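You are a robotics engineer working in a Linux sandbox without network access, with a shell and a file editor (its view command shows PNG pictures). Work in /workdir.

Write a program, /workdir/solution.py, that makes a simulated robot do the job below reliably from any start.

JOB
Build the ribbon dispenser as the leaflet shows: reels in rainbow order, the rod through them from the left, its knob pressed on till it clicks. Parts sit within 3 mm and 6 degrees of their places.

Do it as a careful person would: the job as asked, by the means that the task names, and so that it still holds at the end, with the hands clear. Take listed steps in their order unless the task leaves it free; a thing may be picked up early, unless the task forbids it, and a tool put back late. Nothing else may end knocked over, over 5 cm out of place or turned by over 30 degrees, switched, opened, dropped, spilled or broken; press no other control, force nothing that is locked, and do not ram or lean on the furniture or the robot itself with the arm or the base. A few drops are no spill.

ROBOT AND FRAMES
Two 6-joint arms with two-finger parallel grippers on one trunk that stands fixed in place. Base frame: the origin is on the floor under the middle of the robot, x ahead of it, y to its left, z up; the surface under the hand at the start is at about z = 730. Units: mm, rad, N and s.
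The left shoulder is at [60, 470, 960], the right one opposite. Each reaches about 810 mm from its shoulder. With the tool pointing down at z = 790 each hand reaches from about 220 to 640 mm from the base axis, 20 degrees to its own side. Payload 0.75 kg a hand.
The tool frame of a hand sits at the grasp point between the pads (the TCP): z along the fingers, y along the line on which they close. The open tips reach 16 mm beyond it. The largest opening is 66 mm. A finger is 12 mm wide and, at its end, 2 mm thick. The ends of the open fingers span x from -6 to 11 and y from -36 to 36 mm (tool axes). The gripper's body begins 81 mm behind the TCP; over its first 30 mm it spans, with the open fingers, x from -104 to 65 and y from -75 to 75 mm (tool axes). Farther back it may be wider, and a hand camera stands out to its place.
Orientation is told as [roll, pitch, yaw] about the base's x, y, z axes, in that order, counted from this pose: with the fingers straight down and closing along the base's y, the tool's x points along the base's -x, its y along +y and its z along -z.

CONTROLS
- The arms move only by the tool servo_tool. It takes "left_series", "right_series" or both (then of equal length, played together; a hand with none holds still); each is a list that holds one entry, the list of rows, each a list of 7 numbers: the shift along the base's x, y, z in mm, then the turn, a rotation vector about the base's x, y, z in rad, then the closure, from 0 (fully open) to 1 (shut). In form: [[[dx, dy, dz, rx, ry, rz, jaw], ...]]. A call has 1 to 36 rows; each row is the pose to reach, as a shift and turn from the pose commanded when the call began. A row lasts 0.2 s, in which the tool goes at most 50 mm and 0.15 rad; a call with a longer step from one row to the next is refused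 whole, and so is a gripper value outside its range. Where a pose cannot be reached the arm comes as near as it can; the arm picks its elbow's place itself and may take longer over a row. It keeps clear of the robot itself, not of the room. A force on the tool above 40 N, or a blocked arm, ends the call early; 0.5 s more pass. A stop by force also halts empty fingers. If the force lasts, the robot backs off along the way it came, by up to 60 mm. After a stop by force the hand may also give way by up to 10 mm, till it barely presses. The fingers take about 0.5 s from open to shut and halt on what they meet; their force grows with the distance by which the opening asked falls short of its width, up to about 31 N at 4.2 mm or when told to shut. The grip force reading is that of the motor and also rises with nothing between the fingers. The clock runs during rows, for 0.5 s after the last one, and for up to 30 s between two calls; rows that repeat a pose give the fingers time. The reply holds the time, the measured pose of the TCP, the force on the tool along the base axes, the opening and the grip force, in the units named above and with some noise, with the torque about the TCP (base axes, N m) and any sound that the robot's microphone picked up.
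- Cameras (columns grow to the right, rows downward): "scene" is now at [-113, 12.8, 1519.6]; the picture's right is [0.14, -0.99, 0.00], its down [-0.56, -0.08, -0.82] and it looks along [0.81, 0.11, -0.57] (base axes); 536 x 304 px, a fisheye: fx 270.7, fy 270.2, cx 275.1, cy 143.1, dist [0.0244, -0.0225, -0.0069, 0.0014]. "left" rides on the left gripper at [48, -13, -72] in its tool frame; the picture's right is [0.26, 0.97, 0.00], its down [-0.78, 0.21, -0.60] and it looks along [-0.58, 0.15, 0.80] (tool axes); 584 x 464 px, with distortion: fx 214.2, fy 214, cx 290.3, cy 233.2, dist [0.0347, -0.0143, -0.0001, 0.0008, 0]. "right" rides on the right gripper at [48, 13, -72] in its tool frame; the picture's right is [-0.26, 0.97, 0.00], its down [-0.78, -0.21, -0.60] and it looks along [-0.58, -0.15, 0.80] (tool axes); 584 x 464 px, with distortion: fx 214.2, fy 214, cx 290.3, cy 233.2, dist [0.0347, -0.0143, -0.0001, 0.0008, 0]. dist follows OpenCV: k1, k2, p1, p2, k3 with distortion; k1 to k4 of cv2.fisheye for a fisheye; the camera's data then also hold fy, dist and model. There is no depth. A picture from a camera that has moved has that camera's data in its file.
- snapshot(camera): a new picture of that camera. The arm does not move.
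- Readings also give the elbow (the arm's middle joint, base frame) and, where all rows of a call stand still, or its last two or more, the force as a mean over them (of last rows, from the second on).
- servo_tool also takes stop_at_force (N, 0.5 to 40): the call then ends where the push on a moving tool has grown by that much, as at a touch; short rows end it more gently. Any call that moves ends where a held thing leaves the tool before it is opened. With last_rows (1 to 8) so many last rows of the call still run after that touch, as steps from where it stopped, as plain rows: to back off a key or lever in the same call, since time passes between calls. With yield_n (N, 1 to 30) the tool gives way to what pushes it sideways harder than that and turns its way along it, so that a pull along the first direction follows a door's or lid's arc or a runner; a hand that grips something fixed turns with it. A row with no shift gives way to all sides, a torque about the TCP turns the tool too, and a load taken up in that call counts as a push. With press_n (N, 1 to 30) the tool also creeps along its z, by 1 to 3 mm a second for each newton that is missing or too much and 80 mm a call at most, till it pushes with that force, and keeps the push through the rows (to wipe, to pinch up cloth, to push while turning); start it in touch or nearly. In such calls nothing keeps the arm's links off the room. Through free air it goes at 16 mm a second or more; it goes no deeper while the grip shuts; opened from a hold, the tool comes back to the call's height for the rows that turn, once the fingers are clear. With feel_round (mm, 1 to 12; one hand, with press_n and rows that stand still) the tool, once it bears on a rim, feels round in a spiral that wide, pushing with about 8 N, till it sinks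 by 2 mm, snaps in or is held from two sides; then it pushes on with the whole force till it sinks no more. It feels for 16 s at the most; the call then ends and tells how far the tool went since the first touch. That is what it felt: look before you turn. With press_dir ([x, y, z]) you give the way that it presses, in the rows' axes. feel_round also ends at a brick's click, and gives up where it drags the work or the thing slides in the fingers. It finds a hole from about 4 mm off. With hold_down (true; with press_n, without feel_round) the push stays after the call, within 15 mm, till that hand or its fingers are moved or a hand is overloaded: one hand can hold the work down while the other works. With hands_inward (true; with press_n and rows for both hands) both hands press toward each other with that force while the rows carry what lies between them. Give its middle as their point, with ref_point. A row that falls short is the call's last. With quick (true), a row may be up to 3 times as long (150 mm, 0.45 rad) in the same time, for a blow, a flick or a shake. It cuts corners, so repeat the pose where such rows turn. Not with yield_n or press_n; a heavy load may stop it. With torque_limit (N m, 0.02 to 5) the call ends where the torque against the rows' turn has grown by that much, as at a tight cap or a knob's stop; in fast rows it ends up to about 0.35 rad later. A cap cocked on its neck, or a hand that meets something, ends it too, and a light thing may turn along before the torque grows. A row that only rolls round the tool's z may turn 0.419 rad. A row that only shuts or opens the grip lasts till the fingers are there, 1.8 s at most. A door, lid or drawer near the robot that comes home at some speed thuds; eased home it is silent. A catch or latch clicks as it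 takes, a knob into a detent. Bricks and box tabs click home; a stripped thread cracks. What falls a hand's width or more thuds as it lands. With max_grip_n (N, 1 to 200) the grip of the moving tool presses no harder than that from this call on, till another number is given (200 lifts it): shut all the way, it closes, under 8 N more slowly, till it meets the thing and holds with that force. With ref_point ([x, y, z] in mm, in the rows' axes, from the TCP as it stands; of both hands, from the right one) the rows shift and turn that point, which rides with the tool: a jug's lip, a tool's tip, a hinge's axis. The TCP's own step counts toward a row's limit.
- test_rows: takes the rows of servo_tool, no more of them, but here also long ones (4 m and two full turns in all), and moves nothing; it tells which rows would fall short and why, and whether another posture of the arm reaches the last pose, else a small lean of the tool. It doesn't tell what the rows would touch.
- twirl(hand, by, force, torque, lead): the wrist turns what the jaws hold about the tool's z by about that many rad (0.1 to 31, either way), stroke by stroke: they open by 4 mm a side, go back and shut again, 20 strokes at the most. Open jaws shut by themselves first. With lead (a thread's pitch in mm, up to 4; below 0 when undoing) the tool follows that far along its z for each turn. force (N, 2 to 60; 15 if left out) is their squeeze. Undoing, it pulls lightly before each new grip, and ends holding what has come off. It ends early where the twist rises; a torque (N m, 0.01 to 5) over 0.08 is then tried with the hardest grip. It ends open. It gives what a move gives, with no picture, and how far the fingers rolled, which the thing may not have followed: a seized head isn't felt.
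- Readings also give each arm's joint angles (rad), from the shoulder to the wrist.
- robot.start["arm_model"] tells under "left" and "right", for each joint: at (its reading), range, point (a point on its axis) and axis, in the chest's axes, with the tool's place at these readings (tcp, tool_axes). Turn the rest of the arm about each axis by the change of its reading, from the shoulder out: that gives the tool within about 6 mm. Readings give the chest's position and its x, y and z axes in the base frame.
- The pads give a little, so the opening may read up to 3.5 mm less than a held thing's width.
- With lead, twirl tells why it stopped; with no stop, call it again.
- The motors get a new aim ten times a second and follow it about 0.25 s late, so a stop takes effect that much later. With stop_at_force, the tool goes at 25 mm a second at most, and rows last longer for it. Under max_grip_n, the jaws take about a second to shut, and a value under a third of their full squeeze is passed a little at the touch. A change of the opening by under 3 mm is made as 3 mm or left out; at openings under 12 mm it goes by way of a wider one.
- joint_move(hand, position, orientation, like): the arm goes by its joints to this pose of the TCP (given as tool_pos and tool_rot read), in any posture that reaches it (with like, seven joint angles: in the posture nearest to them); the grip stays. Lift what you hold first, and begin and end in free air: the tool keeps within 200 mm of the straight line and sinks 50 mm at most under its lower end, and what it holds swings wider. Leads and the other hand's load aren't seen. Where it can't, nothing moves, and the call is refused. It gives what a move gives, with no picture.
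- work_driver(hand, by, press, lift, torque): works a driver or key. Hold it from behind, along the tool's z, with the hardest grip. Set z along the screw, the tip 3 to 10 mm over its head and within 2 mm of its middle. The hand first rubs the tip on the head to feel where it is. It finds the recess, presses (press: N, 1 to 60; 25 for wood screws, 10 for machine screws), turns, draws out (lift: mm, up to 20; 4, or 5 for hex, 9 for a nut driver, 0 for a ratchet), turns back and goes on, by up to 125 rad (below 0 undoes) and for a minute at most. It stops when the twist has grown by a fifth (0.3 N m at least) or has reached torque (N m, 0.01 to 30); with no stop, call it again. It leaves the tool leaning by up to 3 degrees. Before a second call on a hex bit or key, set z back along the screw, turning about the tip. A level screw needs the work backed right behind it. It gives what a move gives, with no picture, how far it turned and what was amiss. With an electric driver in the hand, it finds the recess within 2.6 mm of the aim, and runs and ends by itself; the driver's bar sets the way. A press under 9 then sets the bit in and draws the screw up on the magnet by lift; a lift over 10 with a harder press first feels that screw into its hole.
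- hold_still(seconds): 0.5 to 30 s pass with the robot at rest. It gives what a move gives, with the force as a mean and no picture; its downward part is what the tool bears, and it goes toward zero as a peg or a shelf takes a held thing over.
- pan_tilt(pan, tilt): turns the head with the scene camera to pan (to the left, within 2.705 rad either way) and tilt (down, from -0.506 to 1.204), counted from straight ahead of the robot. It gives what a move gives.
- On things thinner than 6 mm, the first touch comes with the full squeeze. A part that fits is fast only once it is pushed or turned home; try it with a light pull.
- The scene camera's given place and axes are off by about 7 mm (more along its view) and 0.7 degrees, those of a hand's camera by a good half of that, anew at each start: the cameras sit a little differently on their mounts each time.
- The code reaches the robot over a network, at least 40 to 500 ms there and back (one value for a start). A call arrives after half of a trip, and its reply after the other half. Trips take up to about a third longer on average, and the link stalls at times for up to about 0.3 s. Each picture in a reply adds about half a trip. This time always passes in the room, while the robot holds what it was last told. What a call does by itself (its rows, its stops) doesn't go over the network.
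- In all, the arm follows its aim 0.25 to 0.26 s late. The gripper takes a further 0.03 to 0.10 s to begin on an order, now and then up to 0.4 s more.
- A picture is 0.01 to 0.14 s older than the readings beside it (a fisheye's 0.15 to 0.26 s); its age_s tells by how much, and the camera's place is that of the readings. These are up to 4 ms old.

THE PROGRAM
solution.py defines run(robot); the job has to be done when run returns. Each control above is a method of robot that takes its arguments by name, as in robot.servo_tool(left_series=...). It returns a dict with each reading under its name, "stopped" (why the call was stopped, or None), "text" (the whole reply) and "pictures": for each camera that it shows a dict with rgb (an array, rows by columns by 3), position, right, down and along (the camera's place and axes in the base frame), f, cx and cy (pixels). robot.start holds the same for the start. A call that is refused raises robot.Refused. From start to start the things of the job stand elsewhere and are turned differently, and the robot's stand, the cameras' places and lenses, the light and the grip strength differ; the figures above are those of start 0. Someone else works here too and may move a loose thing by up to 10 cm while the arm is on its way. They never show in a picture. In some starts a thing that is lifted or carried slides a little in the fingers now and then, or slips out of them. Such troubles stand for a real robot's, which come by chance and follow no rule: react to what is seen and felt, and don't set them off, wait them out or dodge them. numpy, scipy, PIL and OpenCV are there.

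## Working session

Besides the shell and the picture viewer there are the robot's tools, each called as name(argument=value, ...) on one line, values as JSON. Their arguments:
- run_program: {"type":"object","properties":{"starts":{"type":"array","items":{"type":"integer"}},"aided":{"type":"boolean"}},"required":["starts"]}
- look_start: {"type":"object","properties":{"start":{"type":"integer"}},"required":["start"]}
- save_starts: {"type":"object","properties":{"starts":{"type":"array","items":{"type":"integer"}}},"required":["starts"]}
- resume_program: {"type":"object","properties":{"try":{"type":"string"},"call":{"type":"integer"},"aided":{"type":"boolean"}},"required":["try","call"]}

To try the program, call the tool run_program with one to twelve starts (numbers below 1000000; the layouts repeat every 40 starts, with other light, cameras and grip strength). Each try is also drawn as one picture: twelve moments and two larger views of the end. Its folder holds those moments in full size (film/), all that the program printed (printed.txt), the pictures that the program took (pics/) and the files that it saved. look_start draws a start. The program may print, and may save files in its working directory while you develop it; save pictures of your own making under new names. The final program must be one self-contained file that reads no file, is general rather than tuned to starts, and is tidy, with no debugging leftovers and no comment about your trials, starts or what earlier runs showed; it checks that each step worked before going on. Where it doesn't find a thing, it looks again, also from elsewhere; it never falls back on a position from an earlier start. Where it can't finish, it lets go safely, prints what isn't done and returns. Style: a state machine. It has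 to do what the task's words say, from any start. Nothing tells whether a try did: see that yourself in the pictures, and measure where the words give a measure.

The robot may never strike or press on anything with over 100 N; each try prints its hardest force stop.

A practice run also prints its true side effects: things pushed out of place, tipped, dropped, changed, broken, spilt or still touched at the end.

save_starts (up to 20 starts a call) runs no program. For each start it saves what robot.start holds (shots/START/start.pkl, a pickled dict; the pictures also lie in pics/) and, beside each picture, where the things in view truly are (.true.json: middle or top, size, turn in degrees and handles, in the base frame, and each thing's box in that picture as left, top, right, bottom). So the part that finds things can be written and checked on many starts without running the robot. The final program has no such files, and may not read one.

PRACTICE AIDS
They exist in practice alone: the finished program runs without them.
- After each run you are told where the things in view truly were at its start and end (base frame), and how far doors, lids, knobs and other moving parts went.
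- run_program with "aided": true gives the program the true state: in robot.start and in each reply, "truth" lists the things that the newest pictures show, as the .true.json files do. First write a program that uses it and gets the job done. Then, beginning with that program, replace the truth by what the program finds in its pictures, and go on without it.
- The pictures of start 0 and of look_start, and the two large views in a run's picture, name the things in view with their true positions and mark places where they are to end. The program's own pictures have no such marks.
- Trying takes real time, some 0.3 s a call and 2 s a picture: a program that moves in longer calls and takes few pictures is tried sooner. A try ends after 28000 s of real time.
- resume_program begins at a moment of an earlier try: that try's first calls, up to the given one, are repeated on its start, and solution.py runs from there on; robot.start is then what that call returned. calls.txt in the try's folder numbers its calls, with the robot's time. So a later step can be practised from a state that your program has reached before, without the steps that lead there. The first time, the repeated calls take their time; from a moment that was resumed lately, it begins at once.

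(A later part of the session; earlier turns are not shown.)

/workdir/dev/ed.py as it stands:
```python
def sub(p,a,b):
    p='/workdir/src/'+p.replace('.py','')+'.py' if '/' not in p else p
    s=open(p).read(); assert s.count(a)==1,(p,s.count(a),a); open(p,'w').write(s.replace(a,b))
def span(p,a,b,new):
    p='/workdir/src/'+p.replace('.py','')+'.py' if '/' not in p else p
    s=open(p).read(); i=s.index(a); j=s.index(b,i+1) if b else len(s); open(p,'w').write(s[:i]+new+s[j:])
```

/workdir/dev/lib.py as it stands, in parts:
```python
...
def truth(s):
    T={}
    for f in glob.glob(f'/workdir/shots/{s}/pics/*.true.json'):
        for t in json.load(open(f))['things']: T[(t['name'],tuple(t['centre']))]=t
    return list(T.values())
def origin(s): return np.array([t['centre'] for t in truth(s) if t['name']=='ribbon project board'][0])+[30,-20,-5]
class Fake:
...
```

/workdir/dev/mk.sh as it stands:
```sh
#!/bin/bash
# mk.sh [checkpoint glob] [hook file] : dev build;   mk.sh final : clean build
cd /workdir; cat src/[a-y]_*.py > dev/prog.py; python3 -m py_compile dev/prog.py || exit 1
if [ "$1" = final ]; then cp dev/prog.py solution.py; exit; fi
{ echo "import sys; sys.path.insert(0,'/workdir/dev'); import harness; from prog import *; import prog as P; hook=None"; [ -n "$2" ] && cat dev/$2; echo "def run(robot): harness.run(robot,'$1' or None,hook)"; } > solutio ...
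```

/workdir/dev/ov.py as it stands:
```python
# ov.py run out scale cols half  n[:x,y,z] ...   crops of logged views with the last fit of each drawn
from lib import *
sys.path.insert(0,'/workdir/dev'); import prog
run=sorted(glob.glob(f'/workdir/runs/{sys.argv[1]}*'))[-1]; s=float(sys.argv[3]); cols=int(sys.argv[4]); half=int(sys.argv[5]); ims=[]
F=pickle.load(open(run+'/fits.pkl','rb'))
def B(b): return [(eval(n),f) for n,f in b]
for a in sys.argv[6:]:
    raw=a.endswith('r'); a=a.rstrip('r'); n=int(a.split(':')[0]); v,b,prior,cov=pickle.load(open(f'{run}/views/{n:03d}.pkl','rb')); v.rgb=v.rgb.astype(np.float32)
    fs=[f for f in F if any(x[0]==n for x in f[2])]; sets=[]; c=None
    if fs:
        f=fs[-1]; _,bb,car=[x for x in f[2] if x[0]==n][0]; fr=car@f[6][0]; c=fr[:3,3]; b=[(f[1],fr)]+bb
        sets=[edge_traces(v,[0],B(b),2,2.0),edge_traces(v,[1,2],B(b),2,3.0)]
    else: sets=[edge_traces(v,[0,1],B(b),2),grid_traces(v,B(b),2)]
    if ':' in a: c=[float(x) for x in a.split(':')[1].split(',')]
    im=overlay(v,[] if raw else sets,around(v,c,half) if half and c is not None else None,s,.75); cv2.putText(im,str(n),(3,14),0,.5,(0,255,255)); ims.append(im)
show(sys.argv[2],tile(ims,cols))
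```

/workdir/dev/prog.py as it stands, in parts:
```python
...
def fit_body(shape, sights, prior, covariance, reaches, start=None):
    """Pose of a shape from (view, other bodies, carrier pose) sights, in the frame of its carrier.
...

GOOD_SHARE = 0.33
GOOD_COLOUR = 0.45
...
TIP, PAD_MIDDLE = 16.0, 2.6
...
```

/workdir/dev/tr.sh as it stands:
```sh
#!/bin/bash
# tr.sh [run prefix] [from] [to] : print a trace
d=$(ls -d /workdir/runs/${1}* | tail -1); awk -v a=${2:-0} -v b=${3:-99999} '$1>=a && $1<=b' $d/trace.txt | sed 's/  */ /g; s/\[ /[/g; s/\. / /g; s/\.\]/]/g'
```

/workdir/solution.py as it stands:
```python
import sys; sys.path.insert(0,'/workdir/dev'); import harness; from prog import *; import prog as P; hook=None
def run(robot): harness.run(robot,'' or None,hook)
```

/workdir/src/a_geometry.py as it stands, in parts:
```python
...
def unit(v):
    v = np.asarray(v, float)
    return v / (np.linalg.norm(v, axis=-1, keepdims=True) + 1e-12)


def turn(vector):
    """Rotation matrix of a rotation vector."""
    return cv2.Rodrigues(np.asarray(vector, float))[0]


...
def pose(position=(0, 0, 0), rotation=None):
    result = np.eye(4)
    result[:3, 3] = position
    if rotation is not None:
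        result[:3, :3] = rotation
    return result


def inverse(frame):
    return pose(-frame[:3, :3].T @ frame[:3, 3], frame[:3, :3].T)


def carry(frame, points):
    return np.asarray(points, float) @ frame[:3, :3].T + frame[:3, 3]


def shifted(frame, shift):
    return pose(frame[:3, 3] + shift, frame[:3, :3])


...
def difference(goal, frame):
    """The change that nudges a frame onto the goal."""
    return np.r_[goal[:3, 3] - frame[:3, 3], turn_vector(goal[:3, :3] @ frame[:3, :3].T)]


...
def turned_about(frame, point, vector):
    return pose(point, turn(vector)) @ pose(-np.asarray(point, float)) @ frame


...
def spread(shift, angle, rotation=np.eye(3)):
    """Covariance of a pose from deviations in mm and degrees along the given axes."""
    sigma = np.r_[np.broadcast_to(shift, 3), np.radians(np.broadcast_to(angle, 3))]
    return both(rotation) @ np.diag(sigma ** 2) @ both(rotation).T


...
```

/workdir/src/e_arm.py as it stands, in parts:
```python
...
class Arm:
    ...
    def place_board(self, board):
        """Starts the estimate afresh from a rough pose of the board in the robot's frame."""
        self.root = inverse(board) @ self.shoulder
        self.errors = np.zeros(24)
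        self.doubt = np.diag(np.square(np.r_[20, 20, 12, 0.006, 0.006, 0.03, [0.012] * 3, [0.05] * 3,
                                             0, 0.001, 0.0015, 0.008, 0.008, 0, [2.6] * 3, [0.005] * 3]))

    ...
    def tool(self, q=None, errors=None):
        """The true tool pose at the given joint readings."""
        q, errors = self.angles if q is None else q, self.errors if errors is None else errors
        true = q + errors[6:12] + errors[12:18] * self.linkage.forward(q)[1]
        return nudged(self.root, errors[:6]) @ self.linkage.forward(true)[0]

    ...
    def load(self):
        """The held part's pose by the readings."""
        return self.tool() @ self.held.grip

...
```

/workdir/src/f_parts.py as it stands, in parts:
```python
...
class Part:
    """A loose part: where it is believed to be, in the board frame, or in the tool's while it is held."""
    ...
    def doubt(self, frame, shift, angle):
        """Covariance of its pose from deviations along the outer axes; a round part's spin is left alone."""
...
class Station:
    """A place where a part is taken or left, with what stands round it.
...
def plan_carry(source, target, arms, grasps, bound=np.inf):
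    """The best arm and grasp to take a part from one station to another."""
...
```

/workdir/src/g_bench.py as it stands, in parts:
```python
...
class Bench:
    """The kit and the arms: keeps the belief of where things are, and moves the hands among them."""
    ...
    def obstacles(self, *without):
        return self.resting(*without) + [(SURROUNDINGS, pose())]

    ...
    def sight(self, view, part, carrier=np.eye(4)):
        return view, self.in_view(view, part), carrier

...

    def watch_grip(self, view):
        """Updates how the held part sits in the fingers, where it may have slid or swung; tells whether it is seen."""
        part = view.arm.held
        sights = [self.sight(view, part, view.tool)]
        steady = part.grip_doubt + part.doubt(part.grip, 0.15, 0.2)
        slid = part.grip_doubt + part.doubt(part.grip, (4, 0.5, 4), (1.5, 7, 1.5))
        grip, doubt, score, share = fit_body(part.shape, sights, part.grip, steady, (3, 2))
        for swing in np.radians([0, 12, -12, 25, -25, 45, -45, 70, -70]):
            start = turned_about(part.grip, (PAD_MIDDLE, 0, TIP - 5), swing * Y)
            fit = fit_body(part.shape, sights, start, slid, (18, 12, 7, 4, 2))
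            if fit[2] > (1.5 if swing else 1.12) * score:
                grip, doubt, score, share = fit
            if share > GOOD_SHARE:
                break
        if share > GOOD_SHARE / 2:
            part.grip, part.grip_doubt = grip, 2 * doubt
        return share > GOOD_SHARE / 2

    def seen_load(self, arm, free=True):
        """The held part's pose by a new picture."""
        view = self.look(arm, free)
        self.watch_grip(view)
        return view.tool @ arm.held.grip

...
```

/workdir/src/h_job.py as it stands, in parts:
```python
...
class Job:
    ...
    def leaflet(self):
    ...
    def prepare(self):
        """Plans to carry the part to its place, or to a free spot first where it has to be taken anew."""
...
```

```bash
cd /workdir/dev; export OMP_NUM_THREADS=1 OPENBLAS_NUM_THREADS=1; cat > t30.py <<'E'
from lib import *
def say(*a): pass
seen=set()
def desc(job):
    t=time.time()
    try: job.prepare()
    except Interrupted as e: return 'FAIL'
    pl=job.plan; T=pl.end@pl.grasp.pose
    return '%s %s%.1f off%d lean%d/%d %.0fs'%(job.delivery.__name__[:6],pl.arm.name[0],pl.cost,pl.grasp.pose[1,3],np.degrees(np.arcsin(T[1,2])),np.degrees(np.arcsin(T[0,2])),time.time()-t)
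for s in range(int(sys.argv[1]),40,2):
    O=origin(s); new=tuple(O) not in seen; seen.add(tuple(O)); job=Job(Fake(s)); b=job.bench
    for a in b.arms: a.place_board(pose(O))
    job.tasks=job.leaflet(); o=''
    r=[t for t in truth(s) if t['name']=='tie rail'][0]
    b.rail.pose=pose(np.array(r['centre'])-O,turn([0,0,np.radians(r['turn']+90 if 'turn' in r else r['yaw_deg']+90)]))
    for t in job.tasks:
        job.task,job.part=t,t.part
        if t.part is b.rail or (new and t.part in(b.rod,b.knob)):
            o+=' | '+desc(job)
            if job.delivery==job.set_down: t.part.pose=job.plan.end; o+=' > '+desc(job)
        t.part.pose=t.place
        if new and t.part is b.rod:
            st=Station(b.rod,t.place,b.obstacles(b.rod)); o+=' back %.1f'%plan_carry(st,st,[b.left],BACKING_POSES).cost
    print(s,O[:2].astype(int),o,flush=True)
E
python3 -c "
from lib import *
print([t for t in truth(0) if t['name']=='tie rail'])"
```

```text
[{'name': 'tie rail', 'centre': [396.0, -19.0, 741.0], 'size': [176.0, 22.0, 10.0], 'yaw': 73.0, 'tilt': 0, 'foot_top_z': [736.0, 746.0], 'box': [153, 79, 277, 166]}]
```

```bash
cd /workdir/dev; export OMP_NUM_THREADS=1 OPENBLAS_NUM_THREADS=1; sed -i "s/r\['turn'\]+90 if 'turn' in r else r\['yaw_deg'\]+90/r['yaw']+90/" t30.py; (timeout 560 python3 t30.py 0 > o0.txt 2>&1 &  timeout 560 python3 t30.py 1 > o1.txt 2>&1; wait); cat o0.txt o1.txt | sort -n
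```

```text
0 [500 -50]  | thread l0.6 off9 lean-20/14 0s back 0.9 | offer_ r1.7 off-17 lean29/0 0s | fit_ra r1.5 off33 lean10/0 0s
1 [500 -50]  | thread l0.6 off9 lean-20/14 0s back 0.9 | offer_ r1.7 off-17 lean29/0 0s | fit_ra r1.7 off33 lean10/0 0s
2 [ 500 -150]  | thread l1.6 off9 lean-20/48 0s back 1.6 | offer_ r1.7 off-17 lean29/0 0s | fit_ra r0.9 off30 lean0/0 0s
3 [ 400 -100]  | thread l0.6 off9 lean-20/0 0s back 1.0 | offer_ r1.7 off-17 lean29/0 0s | fit_ra r0.5 off30 lean0/0 0s
4 [ 400 -100]  | thread l0.6 off9 lean-20/0 0s back 1.0 | offer_ r1.7 off-17 lean29/0 0s | fit_ra r0.7 off30 lean0/0 0s
5 [500  50]  | thread l0.6 off9 lean-20/0 0s back 0.9 | offer_ r1.8 off-17 lean29/12 0s | fit_ra l1.4 off33 lean-10/0 0s
6 [ 550 -100]  | thread l1.7 off9 lean-20/28 0s back 1.6 | offer_ r1.7 off-17 lean29/6 0s | fit_ra r1.6 off33 lean10/0 0s
7 [500 -50]  | fit_ra r1.6 off33 lean10/0 0s
8 [500  50]  | thread l0.6 off9 lean-20/0 0s back 0.9 | offer_ r1.8 off-17 lean29/12 0s | fit_ra l1.7 off33 lean-10/0 0s
9 [550   0]  | thread l0.7 off9 lean-20/14 0s back 1.0 | offer_ r1.8 off-17 lean29/12 0s | fit_ra r3.9 off54 lean29/0 2s
10 [550 -50]  | thread l0.9 off9 lean-20/21 0s back 1.1 | offer_ r1.8 off-17 lean29/12 0s | fit_ra r2.6 off50 lean20/0 2s
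11 [450   0]  | thread l0.6 off9 lean-20/0 0s back 0.9 | offer_ r1.8 off-17 lean29/0 0s | fit_ra r1.4 off33 lean10/0 0s
12 [450   0]  | thread l0.6 off9 lean-20/0 0s back 0.9 | offer_ r1.8 off-17 lean29/0 0s | fit_ra l1.4 off35 lean-20/0 0s
13 [ 400 -150]  | thread l0.8 off9 lean-20/7 0s back 1.0 | offer_ r1.7 off-17 lean29/0 0s | fit_ra r0.4 off30 lean0/0 0s
14 [450   0]  | fit_ra r1.6 off33 lean10/0 0s
15 [400  50]  | thread l0.6 off9 lean-20/-7 0s back 0.9 | offer_ r2.0 off-17 lean29/0 0s | fit_ra l0.8 off30 lean0/0 0s
16 [ 500 -150]  | fit_ra r0.9 off30 lean0/0 0s
17 [ 400 -100]  | fit_ra r0.7 off30 lean0/0 0s
18 [500   0]  | thread l0.6 off9 lean-20/7 0s back 0.9 | offer_ r1.8 off-17 lean29/6 0s | fit_ra l2.4 off50 lean-20/0 0s
19 [500 -50]  | fit_ra r1.8 off33 lean10/0 0s
20 [ 550 -100]  | fit_ra r1.9 off35 lean20/0 0s
21 [500 -50]  | fit_ra r1.6 off33 lean10/0 0s
22 [450   0]  | fit_ra r1.5 off33 lean10/0 0s
23 [400   0]  | thread l0.6 off9 lean-20/-7 0s back 0.9 | offer_ r1.9 off-17 lean29/0 0s | fit_ra r1.2 off33 lean10/0 0s
24 [450 -50]  | thread l0.5 off9 lean-20/7 0s back 0.9 | offer_ r1.7 off-17 lean29/0 0s | fit_ra r1.2 off30 lean0/0 0s
25 [450 -50]  | thread l0.5 off9 lean-20/7 0s back 0.9 | offer_ r1.7 off-17 lean29/0 0s | fit_ra r1.1 off33 lean10/0 0s
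26 [ 450 -100]  | thread l0.7 off9 lean-20/7 0s back 1.0 | offer_ r1.7 off-17 lean29/0 0s | fit_ra r1.1 off30 lean0/0 0s
27 [ 450 -150]  | thread l1.1 off9 lean-20/14 0s back 1.1 | offer_ r1.7 off-17 lean29/0 0s | fit_ra r0.7 off30 lean0/0 0s
28 [500   0]  | fit_ra r2.1 off35 lean20/0 0s
29 [450   0]  | fit_ra r1.5 off33 lean10/0 0s
30 [ 550 -100]  | fit_ra r1.8 off33 lean10/0 0s
31 [500 -50]  | fit_ra r1.8 off33 lean10/0 0s
32 [ 450 -100]  | fit_ra r0.5 off30 lean0/0 0s
33 [ 550 -100]  | thread l1.6 off9 lean-20/28 0s back 1.6 | offer_ r1.7 off-17 lean29/6 0s | fit_ra r2.0 off35 lean20/0 0s
34 [450  50]  | thread l0.6 off9 lean-20/-7 0s back 0.9 | offer_ r1.9 off-17 lean29/0 0s | fit_ra l0.9 off33 lean-10/0 0s
35 [400   0]  | fit_ra l1.0 off33 lean-10/0 0s
36 [ 400 -100]  | fit_ra r0.8 off30 lean0/0 0s
37 [ 450 -100]  | thread l0.7 off9 lean-20/7 0s back 1.0 | offer_ r1.7 off-17 lean29/0 0s | fit_ra r0.7 off30 lean0/0 0s
38 [ 550 -100]  | fit_ra r2.5 off33 lean10/0 0s
39 [ 550 -150]  | thread l2.2 off9 lean-20/41 0s back 2.6 | offer_ r1.7 off-17 lean29/6 0s | fit_ra r1.5 off33 lean10/0 0s
```

```bash
cd /workdir/dev; export OMP_NUM_THREADS=1 OPENBLAS_NUM_THREADS=1; cat > t31.py <<'E'
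from lib import *
sys.path.insert(0,'/workdir/dev'); import prog
from collections import defaultdict
S=defaultdict(list)
def B(b): return [(eval(n),f) for n,f in b]
KIND={'CHEEK':CHEEK_KIND,'ROD':ROD_KIND,'KNOB':KNOB_KIND,'RAIL':RAIL_KIND}
for run in sorted(glob.glob('/workdir/runs/02[89]_*')):
    F=pickle.load(open(run+'/fits.pkl','rb'))
    for f,g in zip(F,F[1:]):
        n,nm,sights,prior,cov,reaches,r=f
        if np.allclose(sights[0][2],np.eye(4)) or tuple(reaches)!=(3,2): continue
        share=(g[6] if g[6][2]>1.12*r[2] else r)[3]; S[nm[:4]].append(share)
        if share<GOOD_SHARE:
            v=pickle.load(open(f'{run}/views/{sights[0][0]:03d}.pkl','rb'))[0]; v.rgb=v.rgb.astype(np.float32); v.__class__=View
            part=Part('x',KIND.get(nm,REEL_KIND),eval(nm),'x',None); part.grip=prior; part.grip_doubt=cov-part.doubt(prior,.15,.2)
            class A: held=part
            v.arm=A; b=Bench.__new__(Bench); b.sight=lambda *a:(v,B(sights[0][1]),sights[0][2])
            t=time.time(); ok=b.watch_grip(v)
            print(run[-12:],n,nm,'%.2f'%share,ok,difference(part.grip,prior)*[1,1,1,57,57,57],'%.1fs'%(time.time()-t))
for k,v in S.items(): print(k,len(v),np.percentile(v,[0,5,25,50,95]))
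E
python3 t31.py
```

```text
s/029_start1 39 CHEEK 0.30 True [ 0.29 -0.14  0.31 -0.01  0.3   0.16] 0.4s
/029_start11 84 CHEEK 0.21 True [ 1.07 -1.22  2.05 -0.64 -4.1  -0.16] 0.4s
/029_start11 86 CHEEK 0.19 True [ 9.19 -0.21 -3.66 -1.15 10.42  0.3 ] 0.3s
/029_start13 297 ROD 0.17 True [ 0.73 -0.63 -3.09 -0.02  3.07  0.39] 0.3s
/029_start13 299 ROD 0.10 False [0. 0. 0. 0. 0. 0.] 0.4s
/029_start13 302 ROD 0.09 False [0. 0. 0. 0. 0. 0.] 0.4s
/029_start13 305 ROD 0.08 False [0. 0. 0. 0. 0. 0.] 0.3s
/029_start13 308 ROD 0.10 True [ 0.35  0.19  1.05 -0.18  9.44 -1.84] 0.3s
/029_start13 311 ROD 0.10 False [0. 0. 0. 0. 0. 0.] 0.3s
/029_start13 314 ROD 0.09 False [0. 0. 0. 0. 0. 0.] 0.3s
/029_start13 317 ROD 0.09 True [ 1.23  0.01 -1.64 -0.1  -8.94 -0.44] 0.3s
/029_start13 320 ROD 0.09 False [0. 0. 0. 0. 0. 0.] 0.3s
/029_start13 323 ROD 0.10 False [0. 0. 0. 0. 0. 0.] 0.3s
/029_start13 326 ROD 0.11 False [0. 0. 0. 0. 0. 0.] 0.3s
/029_start13 329 ROD 0.11 False [0. 0. 0. 0. 0. 0.] 0.3s
/029_start13 332 ROD 0.10 False [0. 0. 0. 0. 0. 0.] 0.3s
/029_start13 335 ROD 0.10 True [  0.77   0.15  -0.41  -0.1  -10.2   -0.56] 0.3s
/029_start13 338 ROD 0.10 True [ 2.76 -0.25 -7.3  -0.17 -8.41 -0.93] 0.3s
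/029_start13 341 ROD 0.10 False [0. 0. 0. 0. 0. 0.] 0.3s
/029_start13 344 ROD 0.10 True [ 2.37 -0.13 -1.55  0.11 -8.63  0.99] 0.3s
/029_start13 347 ROD 0.11 False [0. 0. 0. 0. 0. 0.] 0.3s
/029_start13 350 ROD 0.11 False [0. 0. 0. 0. 0. 0.] 0.3s
/029_start13 353 ROD 0.11 False [0. 0. 0. 0. 0. 0.] 0.3s
CHEE 194 [0.19 0.47 0.56 0.61 0.69]
REEL 302 [0.47 0.52 0.62 0.7  0.79]
ROD 58 [0.08 0.09 0.11 0.67 0.82]
KNOB 61 [0.56 0.63 0.68 0.69 0.77]
RAIL 94 [0.56 0.59 0.69 0.73 0.79]
```

```bash
cd /workdir/dev; export OMP_NUM_THREADS=1 OPENBLAS_NUM_THREADS=1; ./tr.sh 029_start11 76 100 | grep -v -e colour | sed 's/ sd \[.*//' | cut -c1-150; python3 ov.py 029_start11 a 2 3 110 80 84 86 88; python3 ov.py 029_start1/ b 2 3 110 39
```

```text
 76 187 move r 43 at [-119.9 -408.5 256.7] err [0.7 0.9 0.8 0.4 -0.3 0.2] F [4 2 0]
 77 192 move l 24 at [68.5 309.8 97.9] err [-0 -0.2 0.2 0 0.2 0.2] F [-5 1 0]
 78 192 cam 0.51 0.60 [-0.4 -0.3 -0.3 0 -0.1 -0 ] 0.1s
 78 192 fit CHEEK 91 0.65 [-0.2 -0.2 -0 -0.3 0.2 -0.1]
 79 195 move l 8 at [76.1 309.9 47.6] err [-1.1 -0.2 -0.8 -0 0.4 0 ] F [-4 2 2]
 80 195 cam 0.36 0.55 [-0.1 -0.1 -0.2 0.1 -0.1 0 ] 0.1s
 80 195 fit CHEEK 96 0.63 [0.2 0.3 0.1 0.4 -0.2 -0.1]
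 81 196 jaw l 0 9.1
 82 196 cam 0.37 0.58 [-0.4 -0.4 -0.2 0.1 -0.1 0 ] 0.1s
 82 196 fit CHEEK 72 0.59 [0.6 -0.3 0.2 0.5 -0.2 0.1]
 83 199 move l 7 at [75.8 310.9 80.9] err [-1.6 1.4 -1.8 0.3 0.4 0.3] F [0 0 -2]
 83 199 STATE review_grip cheek
 84 199 cam 0.44 0.60 [-0.3 -0 -0.1 0.1 -0.1 0 ] 0.1s
 84 199 fit CHEEK 11 0.08 [-0 0.2 0 -0.1 0 0.1]
 84 199 fit CHEEK 24 0.21 [1.1 -1.2 2.1 -0.6 -4.1 -0.2]
 84 199 STATE seat_cheek cheek
 85 204 move l 21 at [6.8 79.6 82.8] err [-0.1 1.3 -1 0.1 0 0.4] F [-5 4 1]
 86 204 cam 0.43 0.47 [0.1 -0.2 -0.1 -0 0.1 0 ] 0.2s
 86 204 fit BASE 150 0.55 [-0 0 -0.1 0 -0.1 -0.1]
 86 204 fit CHEEK 18 0.19 [-0.1 -0.2 0.1 0 -0.1 0.1]
 86 204 fit CHEEK 20 0.28 [-0 -0 -1.6 -1.3 -5.8 0.9]
 87 208 move l 13 at [3.8 72.6 78.2] err [-0.8 -2.5 4.7 -0.6 0 -0.2] F [-3 3 4]
 88 208 cam 0.46 0.47 [0 -0.3 -0 0 0.1 -0 ] 0.1s
 88 208 fit CHEEK 31 0.27 [0.1 0.1 -0.1 -0.1 0.3 0.3]
 88 208 fit CHEEK 47 0.47 [0.5 0.2 -1.6 -1.4 -6 1.2]
 89 211 move l 12 at [10 73.2 79.1] err [-0.5 -3.3 9.9 -0.1 -0.7 -0.6] F [-8 7 10]
 90 212 move l 4 at [9.8 72.2 79.2] err [-0.7 -4.3 10.1 -0.6 -0.7 -0.7] F [-2 1 18]
 91 214 move l 4 at [10.6 73.1 79 ] err [0.1 -3.4 9.8 -0.5 -0.6 -0.5] F [-4 4 12]
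 92 220 press l err [1.8 -2.8 12.6 -0.6 -0.6 -0.3] want [0 0 -3] F [-9 8 21]
 93 220 cam 0.43 0.42 [-1.2 0.7 -0.2 -0.1 -0.3 -0.1] 0.1s
 93 220 fit CHEEK 12 0.17 [-0 -0 -0.1 -0.1 -0 -0.1]
 93 220 fit CHEEK 35 0.35 [0.9 0.6 -0.4 0.3 -1.5 0.2]
 93 220 PRINT the cheek has not gone into its slot
 93 220 STATE recover cheek
 94 221 STATE withdraw cheek
 95 223 move l 4 at [14.5 80.8 76.6] err [-0.2 2 -3.9 0.3 0.3 0.5] F [-6 6 0]
 95 223 STATE review_grip cheek
 96 223 cam 0.47 0.43 [-1.1 0.8 -0.1 -0.1 -0.2 -0.1] 0.1s
 96 223 fit CHEEK 34 0.32 [0 0.1 -0 -0.2 0 0 ]
 96 223 fit CHEEK 44 0.40 [0.4 -0.1 1.5 1.4 -0.5 0.3]
 96 223 STATE seat_cheek cheek
 97 225 move l 3 at [15.7 79.8 77.8] err [-0 1.9 -4 0.5 0.3 0.4] F [-6 6 1]
 98 225 cam 0.45 0.44 [-1 0.6 -0.2 -0.1 -0.2 -0 ] 0.1s
 98 225 fit BASE 146 0.71 [0 -0.2 0 0 0 -0.1]
 98 225 fit CHEEK 40 0.35 [-0.2 -0 0.3 0.1 -0.2 0 ]
 98 225 fit CHEEK 53 0.56 [-6.1 0.3 1.8 1.1 -5.2 -1 ]
 99 228 move l 10 at [11.4 73.2 71 ] err [-0.6 0.3 -2.1 -0 0.1 0.1] F [-8 7 1]
100 228 cam 0.43 0.45 [-1 0.3 -0.1 -0 -0.1 -0 ] 0.1s
100 228 fit CHEEK 56 0.56 [0.2 0 0.3 0 0.2 -0 ]
100 228 fit CHEEK 57 0.57 [-0.1 0 0.4 0.1 -0.1 0 ]Traceback (most recent call last):
  File "/workdir/dev/ov.py", line 5, in <module>
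    F=pickle.load(open(run+'/fits.pkl','rb'))
                  ~~~~^^^^^^^^^^^^^^^^^^^^^^
FileNotFoundError: [Errno 2] No such file or directory: '/workdir/runs/029_start1/views/fits.pkl'
```

View /workdir/v/a.png

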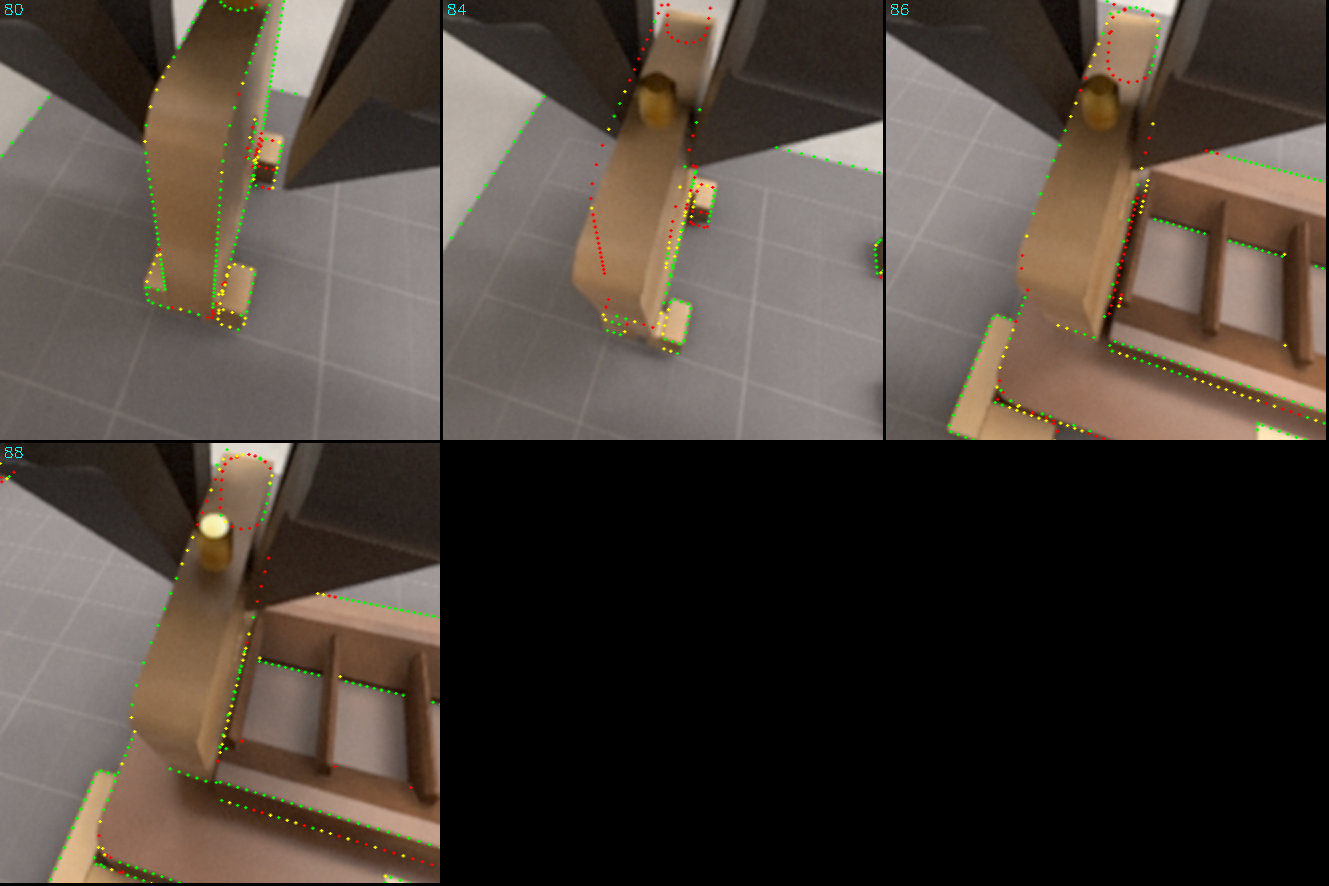

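```bash
cd /workdir/dev; export OMP_NUM_THREADS=1 OPENBLAS_NUM_THREADS=1; cat > t32.py <<'E'
from lib import *
sys.path.insert(0,'/workdir/dev'); import prog
def B(b): return [(eval(n),f) for n,f in b]
KIND={'CHEEK':CHEEK_KIND,'ROD':ROD_KIND,'KNOB':KNOB_KIND,'RAIL':RAIL_KIND}
def case(run,N):
    run='/workdir/runs/'+run; F=pickle.load(open(run+'/fits.pkl','rb'))
    n,nm,sights,prior,cov,reaches,r=[f for f in F if f[0]==N and tuple(f[5])==(3,2) and not np.allclose(f[2][0][2],np.eye(4))][0]
    v=pickle.load(open(f'{run}/views/{sights[0][0]:03d}.pkl','rb'))[0]; v.rgb=v.rgb.astype(np.float32); v.__class__=View
    part=Part('x',KIND.get(nm,REEL_KIND),eval(nm),'x',None); part.grip=prior; part.grip_doubt=cov-part.doubt(prior,.15,.2)
    return v,part,(v,B(sights[0][1]),sights[0][2])
if __name__=='__main__':
  for run,N in (('029_start11',84),('029_start1',39)):
    v,part,s=case(run,N); R=[]; pad=np.array([PAD_MIDDLE,0,TIP-5.]); local=carry(inverse(part.grip),pad)
    print('down in tool',-s[2][2,:3])
    for x,z,a in itertools.product((-16,-8,0,8,16),(-8,0,8,16),(-24,-12,0,12,24)):
        st=shifted(turned_about(part.grip,pad,np.radians(a)*Y),(x,0,z))
        f=fit_body(part.shape,[s],st,part.grip_doubt+part.doubt(part.grip,(4,.5,4),(1.5,7,1.5)),(18,12,7,4,2))
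        R.append((f[2],f[3],(x,z,a),carry(f[0],local)-pad,difference(f[0],part.grip)[3:]*57.3))
    for r in sorted(R,key=lambda r:-r[0])[:14]: print('%.0f %.2f'%r[:2],*r[2:])
E
python3 t32.py
```

```text
down in tool [0.17 0.   0.99]
43 0.48 (8, 16, -12) [ 6.9   0.19 16.55] [ 1.03 -9.69 -0.08]
42 0.43 (8, 8, -12) [ 8.05  0.06 15.47] [ 0.83 -9.19 -0.21]
38 0.43 (8, 16, 0) [ 9.08  0.17 17.17] [ 0.97 -6.11 -0.26]
35 0.31 (8, 8, 0) [11.37 -1.96  4.01] [-1.3  -4.31  0.33]
35 0.33 (16, 16, 0) [12.38  0.11 18.34] [ 0.86  0.18 -0.24]
34 0.23 (8, 8, 12) [ 8.3  -1.11  6.77] [-0.04 11.1  -0.3 ]
34 0.35 (8, 0, -12) [ 8.17 -2.22  1.02] [ -1.48 -10.64   0.47]
34 0.31 (0, 8, 0) [ 3.66 -1.09  8.78] [-0.22 -6.09 -0.61]
34 0.32 (16, 8, -12) [16.49 -1.32  6.86] [ -0.42 -13.26   0.84]
33 0.29 (16, 8, 0) [15.13 -0.77 10.63] [ 0.1  -4.39 -0.84]
32 0.25 (0, 16, 24) [ 0.68 -0.1  15.28] [ 0.84 20.65 -0.26]
32 0.25 (0, 16, 0) [ 2.29 -0.48 12.55] [ 0.19 -3.11 -1.25]
31 0.23 (0, 8, 12) [ 2.79 -1.19  7.45] [-0.17  8.84 -0.35]
31 0.26 (0, 0, 24) [ 1.06 -0.36  3.72] [ 1.25 23.9  -0.51]
down in tool [0.34 0.   0.94]
76 0.60 (8, 0, -12) [ 3.55 -0.09 11.91] [-0.32 -0.81  0.48]
76 0.60 (-8, 16, 0) [ 3.4  -0.04 12.17] [-0.27 -0.67  0.51]
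75 0.60 (0, 8, -12) [ 3.45 -0.08 11.96] [-0.31 -0.96  0.51]
74 0.59 (0, 16, 0) [ 3.45 -0.04 12.21] [-0.26 -0.49  0.48]
71 0.57 (8, 8, 0) [ 4.04 -0.07 12.13] [-0.2   0.58  0.24]
70 0.58 (0, 16, 12) [ 4.04 -0.04 12.33] [-0.19  0.9   0.24]
61 0.49 (0, 8, 0) [ 3.38 -0.14 11.26] [-0.24 -0.09  0.54]
58 0.50 (8, 16, 0) [ 4.38  0.06 14.71] [-0.22 -0.02  0.28]
58 0.44 (8, 8, -12) [ 4.07 -0.17 12.07] [-0.54 -3.5   0.43]
54 0.40 (0, 16, -12) [ 3.62 -0.12 12.44] [-0.51 -4.17  0.49]
53 0.42 (-8, 16, 12) [ 2.69 -0.01  8.76] [0.11 2.12 0.13]
50 0.39 (0, 8, 12) [ 2.94 -0.04  8.31] [0.13 2.96 0.07]
46 0.40 (8, 16, 12) [ 7.45 -0.03 11.42] [-0.36  6.47 -0.46]
46 0.38 (8, 16, -12) [ 3.99  0.16 14.94] [-0.27 -3.5   0.11]
```

```bash
cd /workdir/dev; export OMP_NUM_THREADS=1 OPENBLAS_NUM_THREADS=1; cat > u.py <<'E'
from ed import *
span('g_bench','    def watch_grip(self, view):','    def seen_load','''    def watch_grip(self, view):
        """Updates how the held part sits in the fingers, where it may have sunk or swung; tells whether it is seen."""
        part = view.arm.held
        sights = [self.sight(view, part, view.tool)]
        steady = part.grip_doubt + part.doubt(part.grip, 0.15, 0.2)
        slid = part.grip_doubt + part.doubt(part.grip, (4, 0.5, 4), (1.5, 7, 1.5))
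        grip, doubt, score, share = fit_body(part.shape, sights, part.grip, steady, (3, 2))
        score, down = 1.12 * score, unit(view.tool[2, :3] * [-1, 0, -1])
        for swings in ((0,), (10, -10, 22, -22), (40, -40, 65, -65)):
            for swing, fall in itertools.product(np.radians(swings), (0, 7, 14, 21)):
                start = shifted(turned_about(part.grip, (PAD_MIDDLE, 0, TIP - 8), swing * Y), fall * down)
                fit = fit_body(part.shape, sights, start, slid, (18, 12, 7, 4, 2))
                if fit[2] > score:
                    grip, doubt, score, share = fit
            if share > SURE_SHARE:
                break
        if share > GOOD_SHARE:
            part.grip, part.grip_doubt = grip, 2 * doubt
        return share > GOOD_SHARE

''')
sub('d_search','GOOD_SHARE = 0.33','GOOD_SHARE, SURE_SHARE = 0.33, 0.5')
E
PYTHONPATH=. python3 u.py; ./mk.sh; cat > t33.py <<'E'
from t32 import *
for run in sorted(glob.glob('/workdir/runs/02[89]_*'))[int(sys.argv[1])::2]:
    F=pickle.load(open(run+'/fits.pkl','rb')); T=0; k=0
    for f in F:
        n,nm,sights,prior,cov,reaches,r=f
        if np.allclose(sights[0][2],np.eye(4)) or tuple(reaches)!=(3,2): continue
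        if run.endswith('start13') and n>300: continue
        v,part,s=case(run.split('/')[-1],n)
        class A: held=part
        v.arm=A; b=Bench.__new__(Bench); b.sight=lambda *a:s
        pad=np.array([PAD_MIDDLE,0,TIP-5.]); local=carry(inverse(part.grip),pad)
        t=time.time(); ok=b.watch_grip(v); T+=time.time()-t; k+=1
        d=np.r_[carry(part.grip,local)-pad,difference(part.grip,prior)[3:]*57.3]
        sh=fit_body(part.shape,[s],part.grip,spread(.1,.1),(2,))[3]
        if not ok or np.abs(d[:3]).max()>1.5 or np.abs(d[3:]).max()>2: print(run[-12:],n,nm,'%.2f -> %.2f'%(r[3],sh),ok,d,flush=True)
    print(run[-12:],k,'%.2f s each'%(T/k))
E
(python3 t33.py 0 > o0.txt 2>&1 & python3 t33.py 1 > o1.txt 2>&1; wait); cat o0.txt o1.txt
```

```text
Traceback (most recent call last):
  File "/workdir/dev/t33.py", line 12, in <module>
    t=time.time(); ok=b.watch_grip(v); T+=time.time()-t; k+=1
                      ~~~~~~~~~~~~^^^
  File "/workdir/src/g_bench.py", line 131, in watch_grip
    score, down = 1.12 * score, unit(view.tool[2, :3] * [-1, 0, -1])
                                     ~~~~~~~~~^^^^^^^
TypeError: 'NoneType' object is not subscriptable
Traceback (most recent call last):
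  File "/workdir/dev/t33.py", line 12, in <module>
    t=time.time(); ok=b.watch_grip(v); T+=time.time()-t; k+=1
                      ~~~~~~~~~~~~^^^
  File "/workdir/src/g_bench.py", line 131, in watch_grip
    score, down = 1.12 * score, unit(view.tool[2, :3] * [-1, 0, -1])
                                     ~~~~~~~~~^^^^^^^
TypeError: 'NoneType' object is not subscriptable
```

```bash
cd /workdir/dev; export OMP_NUM_THREADS=1 OPENBLAS_NUM_THREADS=1; sed -i 's/    return v,part,(v/    v.tool=sights[0][2]; return v,part,(v/' t32.py; (python3 t33.py 0 > o0.txt 2>&1 & python3 t33.py 1 > o1.txt 2>&1; wait); cat o0.txt o1.txt
```

```text
s/028_start2 41 0.26 s each
s/028_start9 60 CHEEK 0.50 -> 0.57 True [-0.45 -0.18  1.66 -0.14  0.68  0.39]
s/028_start9 83 CHEEK 0.37 -> 0.61 True [ 0.82 -0.03  0.6   0.31 -3.37 -0.15]
s/028_start9 38 0.30 s each
/029_start10 205 REELS["purple"] 0.44 -> 0.49 True [ 0.15 -0.21 -1.62 -0.   -1.9  -0.13]
/029_start10 335 RAIL 0.15 -> 0.64 True [ 0.01  0.06 -0.19  0.91 -2.85 -0.15]
/029_start10 42 0.27 s each
/029_start13 297 ROD 0.11 -> 0.10 False [ 0. -0.  0.  0.  0.  0.]
/029_start13 299 ROD 0.06 -> 0.00 False [ 0. -0.  0.  0.  0.  0.]
/029_start13 36 0.33 s each
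/029_start18 89 CHEEK 0.21 -> 0.56 True [-4.01  1.85  1.44  0.94 -2.12 -1.12]
/029_start18 96 CHEEK 0.34 -> 0.50 True [-0.7  -0.09  0.29 -0.56  3.92  0.56]
/029_start18 118 CHEEK 0.46 -> 0.60 True [-0.09 -0.06 -0.67 -0.44  2.3   0.02]
/029_start18 128 CHEEK 0.44 -> 0.64 True [-0.3   0.06 -0.27 -0.35  3.53 -0.08]
/029_start18 256 REELS["purple"] 0.27 -> 0.46 True [-2.43 -0.3   0.03  0.   -4.19  0.81]
/029_start18 72 0.21 s each
/029_start27 40 CHEEK 0.48 -> 0.67 True [ 0.1  -0.7  -1.54 -0.18 -1.36  1.17]
/029_start27 276 ROD 0.54 -> 0.77 True [ -0.53   0.04  -0.06   0.27 -11.53   1.31]
/029_start27 46 0.25 s each
s/029_start4 64 CHEEK 0.38 -> 0.53 True [ 0.1  -0.04  2.28 -0.41  0.    0.14]
s/029_start4 129 REELS["orange"] 0.19 -> 0.69 True [-0.85 -0.02  0.41  0.05 -9.14 -0.01]
s/029_start4 252 ROD 0.44 -> 0.77 True [ -0.29   0.02  -0.12   0.03 -10.24   0.17]
s/029_start4 45 0.27 s each
s/029_start6 226 REELS["purple"] 0.43 -> 0.52 True [-2.08 -0.3   0.18  0.   -3.95  0.76]
s/029_start6 325 RAIL 0.71 -> 0.71 True [ 0.23 -0.03 -0.8  -2.82  0.17  1.1 ]
s/029_start6 337 RAIL 0.41 -> 0.68 True [-1.7  -0.04  0.72  0.62 -2.01 -0.5 ]
s/029_start6 381 RAIL 0.48 -> 0.58 True [-3.26  0.05  0.8   0.25  1.27 -0.18]
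s/029_start6 427 RAIL 0.73 -> 0.72 True [ 1.64  0.12 -1.12  0.01 -0.21 -0.13]
s/029_start6 79 0.26 s each
s/028_start3 189 REELS["blue"] 0.43 -> 0.78 True [ 0.34 -0.05  0.24 -0.04  2.97 -0.26]
s/028_start3 231 ROD 0.61 -> 0.54 True [ 3.62  1.41  7.13  0.1  -2.62  0.38]
s/028_start3 309 RAIL 0.63 -> 0.70 True [-0.94 -0.27  2.17  0.06 -0.16 -0.11]
s/028_start3 319 RAIL 0.42 -> 0.68 True [-0.12 -0.02  0.01  0.01 -2.74 -0.15]
s/028_start3 42 0.26 s each
s/029_start1 39 CHEEK 0.30 -> 0.59 True [ 3.51 -0.04 12.19 -0.25 -0.38  0.45]
s/029_start1 41 CHEEK 0.33 -> 0.62 True [ 3.31  0.15 11.97 -0.3  -0.64  0.25]
s/029_start1 45 CHEEK 0.10 -> 0.53 True [ 3.79  0.39 12.02 -1.61  1.98  1.24]
s/029_start1 85 CHEEK 0.37 -> 0.59 True [ 0.96 -0.12  1.95 -0.74 -3.78  0.12]
s/029_start1 87 CHEEK 0.46 -> 0.56 True [-0.03  0.1   3.52 -0.08 -1.32  0.44]
s/029_start1 38 0.35 s each
/029_start11 42 CHEEK 0.18 -> 0.56 True [ 0.5  -0.07  4.01  0.36 -4.77  0.16]
/029_start11 44 CHEEK 0.43 -> 0.60 True [ 0.03  0.13  3.28 -0.14 -1.1  -0.11]
/029_start11 84 CHEEK 0.08 -> 0.50 True [ 6.78  0.22 16.76  1.08 -9.65 -0.01]
/029_start11 86 CHEEK 0.19 -> 0.56 True [ 3.22  1.53 14.06  1.84 -6.35  0.32]
/029_start11 88 CHEEK 0.27 -> 0.44 True [ 7.1  -0.54  1.8  -1.28  1.62  1.01]
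/029_start11 93 CHEEK 0.17 -> 0.36 True [ 1.91  0.75 -0.66  0.3  -1.53  0.24]
/029_start11 96 CHEEK 0.32 -> 0.38 True [ 1.99 -0.41 -3.69 -0.65  7.94 -0.05]
/029_start11 98 CHEEK 0.35 -> 0.56 True [-2.63  1.2   0.95  1.11 -5.23 -1.02]
/029_start11 204 REELS["blue"] 0.69 -> 0.71 True [-0.74  0.16 -1.23 -0.1  -3.36 -0.24]
/029_start11 333 RAIL 0.70 -> 0.74 True [ 0.12  0.29 -0.62  2.75  0.82  1.23]
/029_start11 42 0.42 s each
/029_start15 194 REELS["purple"] 0.45 -> 0.51 True [-3.63 -0.69  1.09 -0.1  -6.76 -0.37]
/029_start15 35 0.41 s each
/029_start23 41 CHEEK 0.31 -> 0.67 True [-0.05  0.06  3.62  0.7   2.41  0.04]
/029_start23 285 REELS["blue"] 0.43 -> 0.75 True [ 1.37 -0.21  0.66  0.12  3.62  0.66]
/029_start23 316 REELS["blue"] 0.44 -> 0.75 True [ 1.78 -0.06  0.21  0.14  3.87  0.66]
/029_start23 374 REELS["blue"] 0.39 -> 0.72 True [ 2.23 -0.07  0.11  0.15  4.15  0.71]
/029_start23 434 REELS["blue"] 0.38 -> 0.73 True [ 2.25 -0.13  0.07  0.18  4.16  0.91]
/029_start23 491 REELS["blue"] 0.15 -> 0.74 True [ 2.28 -0.14  1.39  0.18  3.76  0.96]
/029_start23 59 0.33 s each
/029_start39 63 CHEEK 0.48 -> 0.66 True [-1.53 -0.91  0.89 -0.84  2.06  0.64]
/029_start39 41 0.34 s each
s/029_start5 35 0.28 s each
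```

```bash
cd /workdir/dev; cat > u.py <<'E'
from ed import *
sub('g_bench','                if fit[2] > score:\n','                if fit[2] > score and fit[3] > share:\n')
E
PYTHONPATH=. python3 u.py; ./mk.sh
```

```text
(no output)
```

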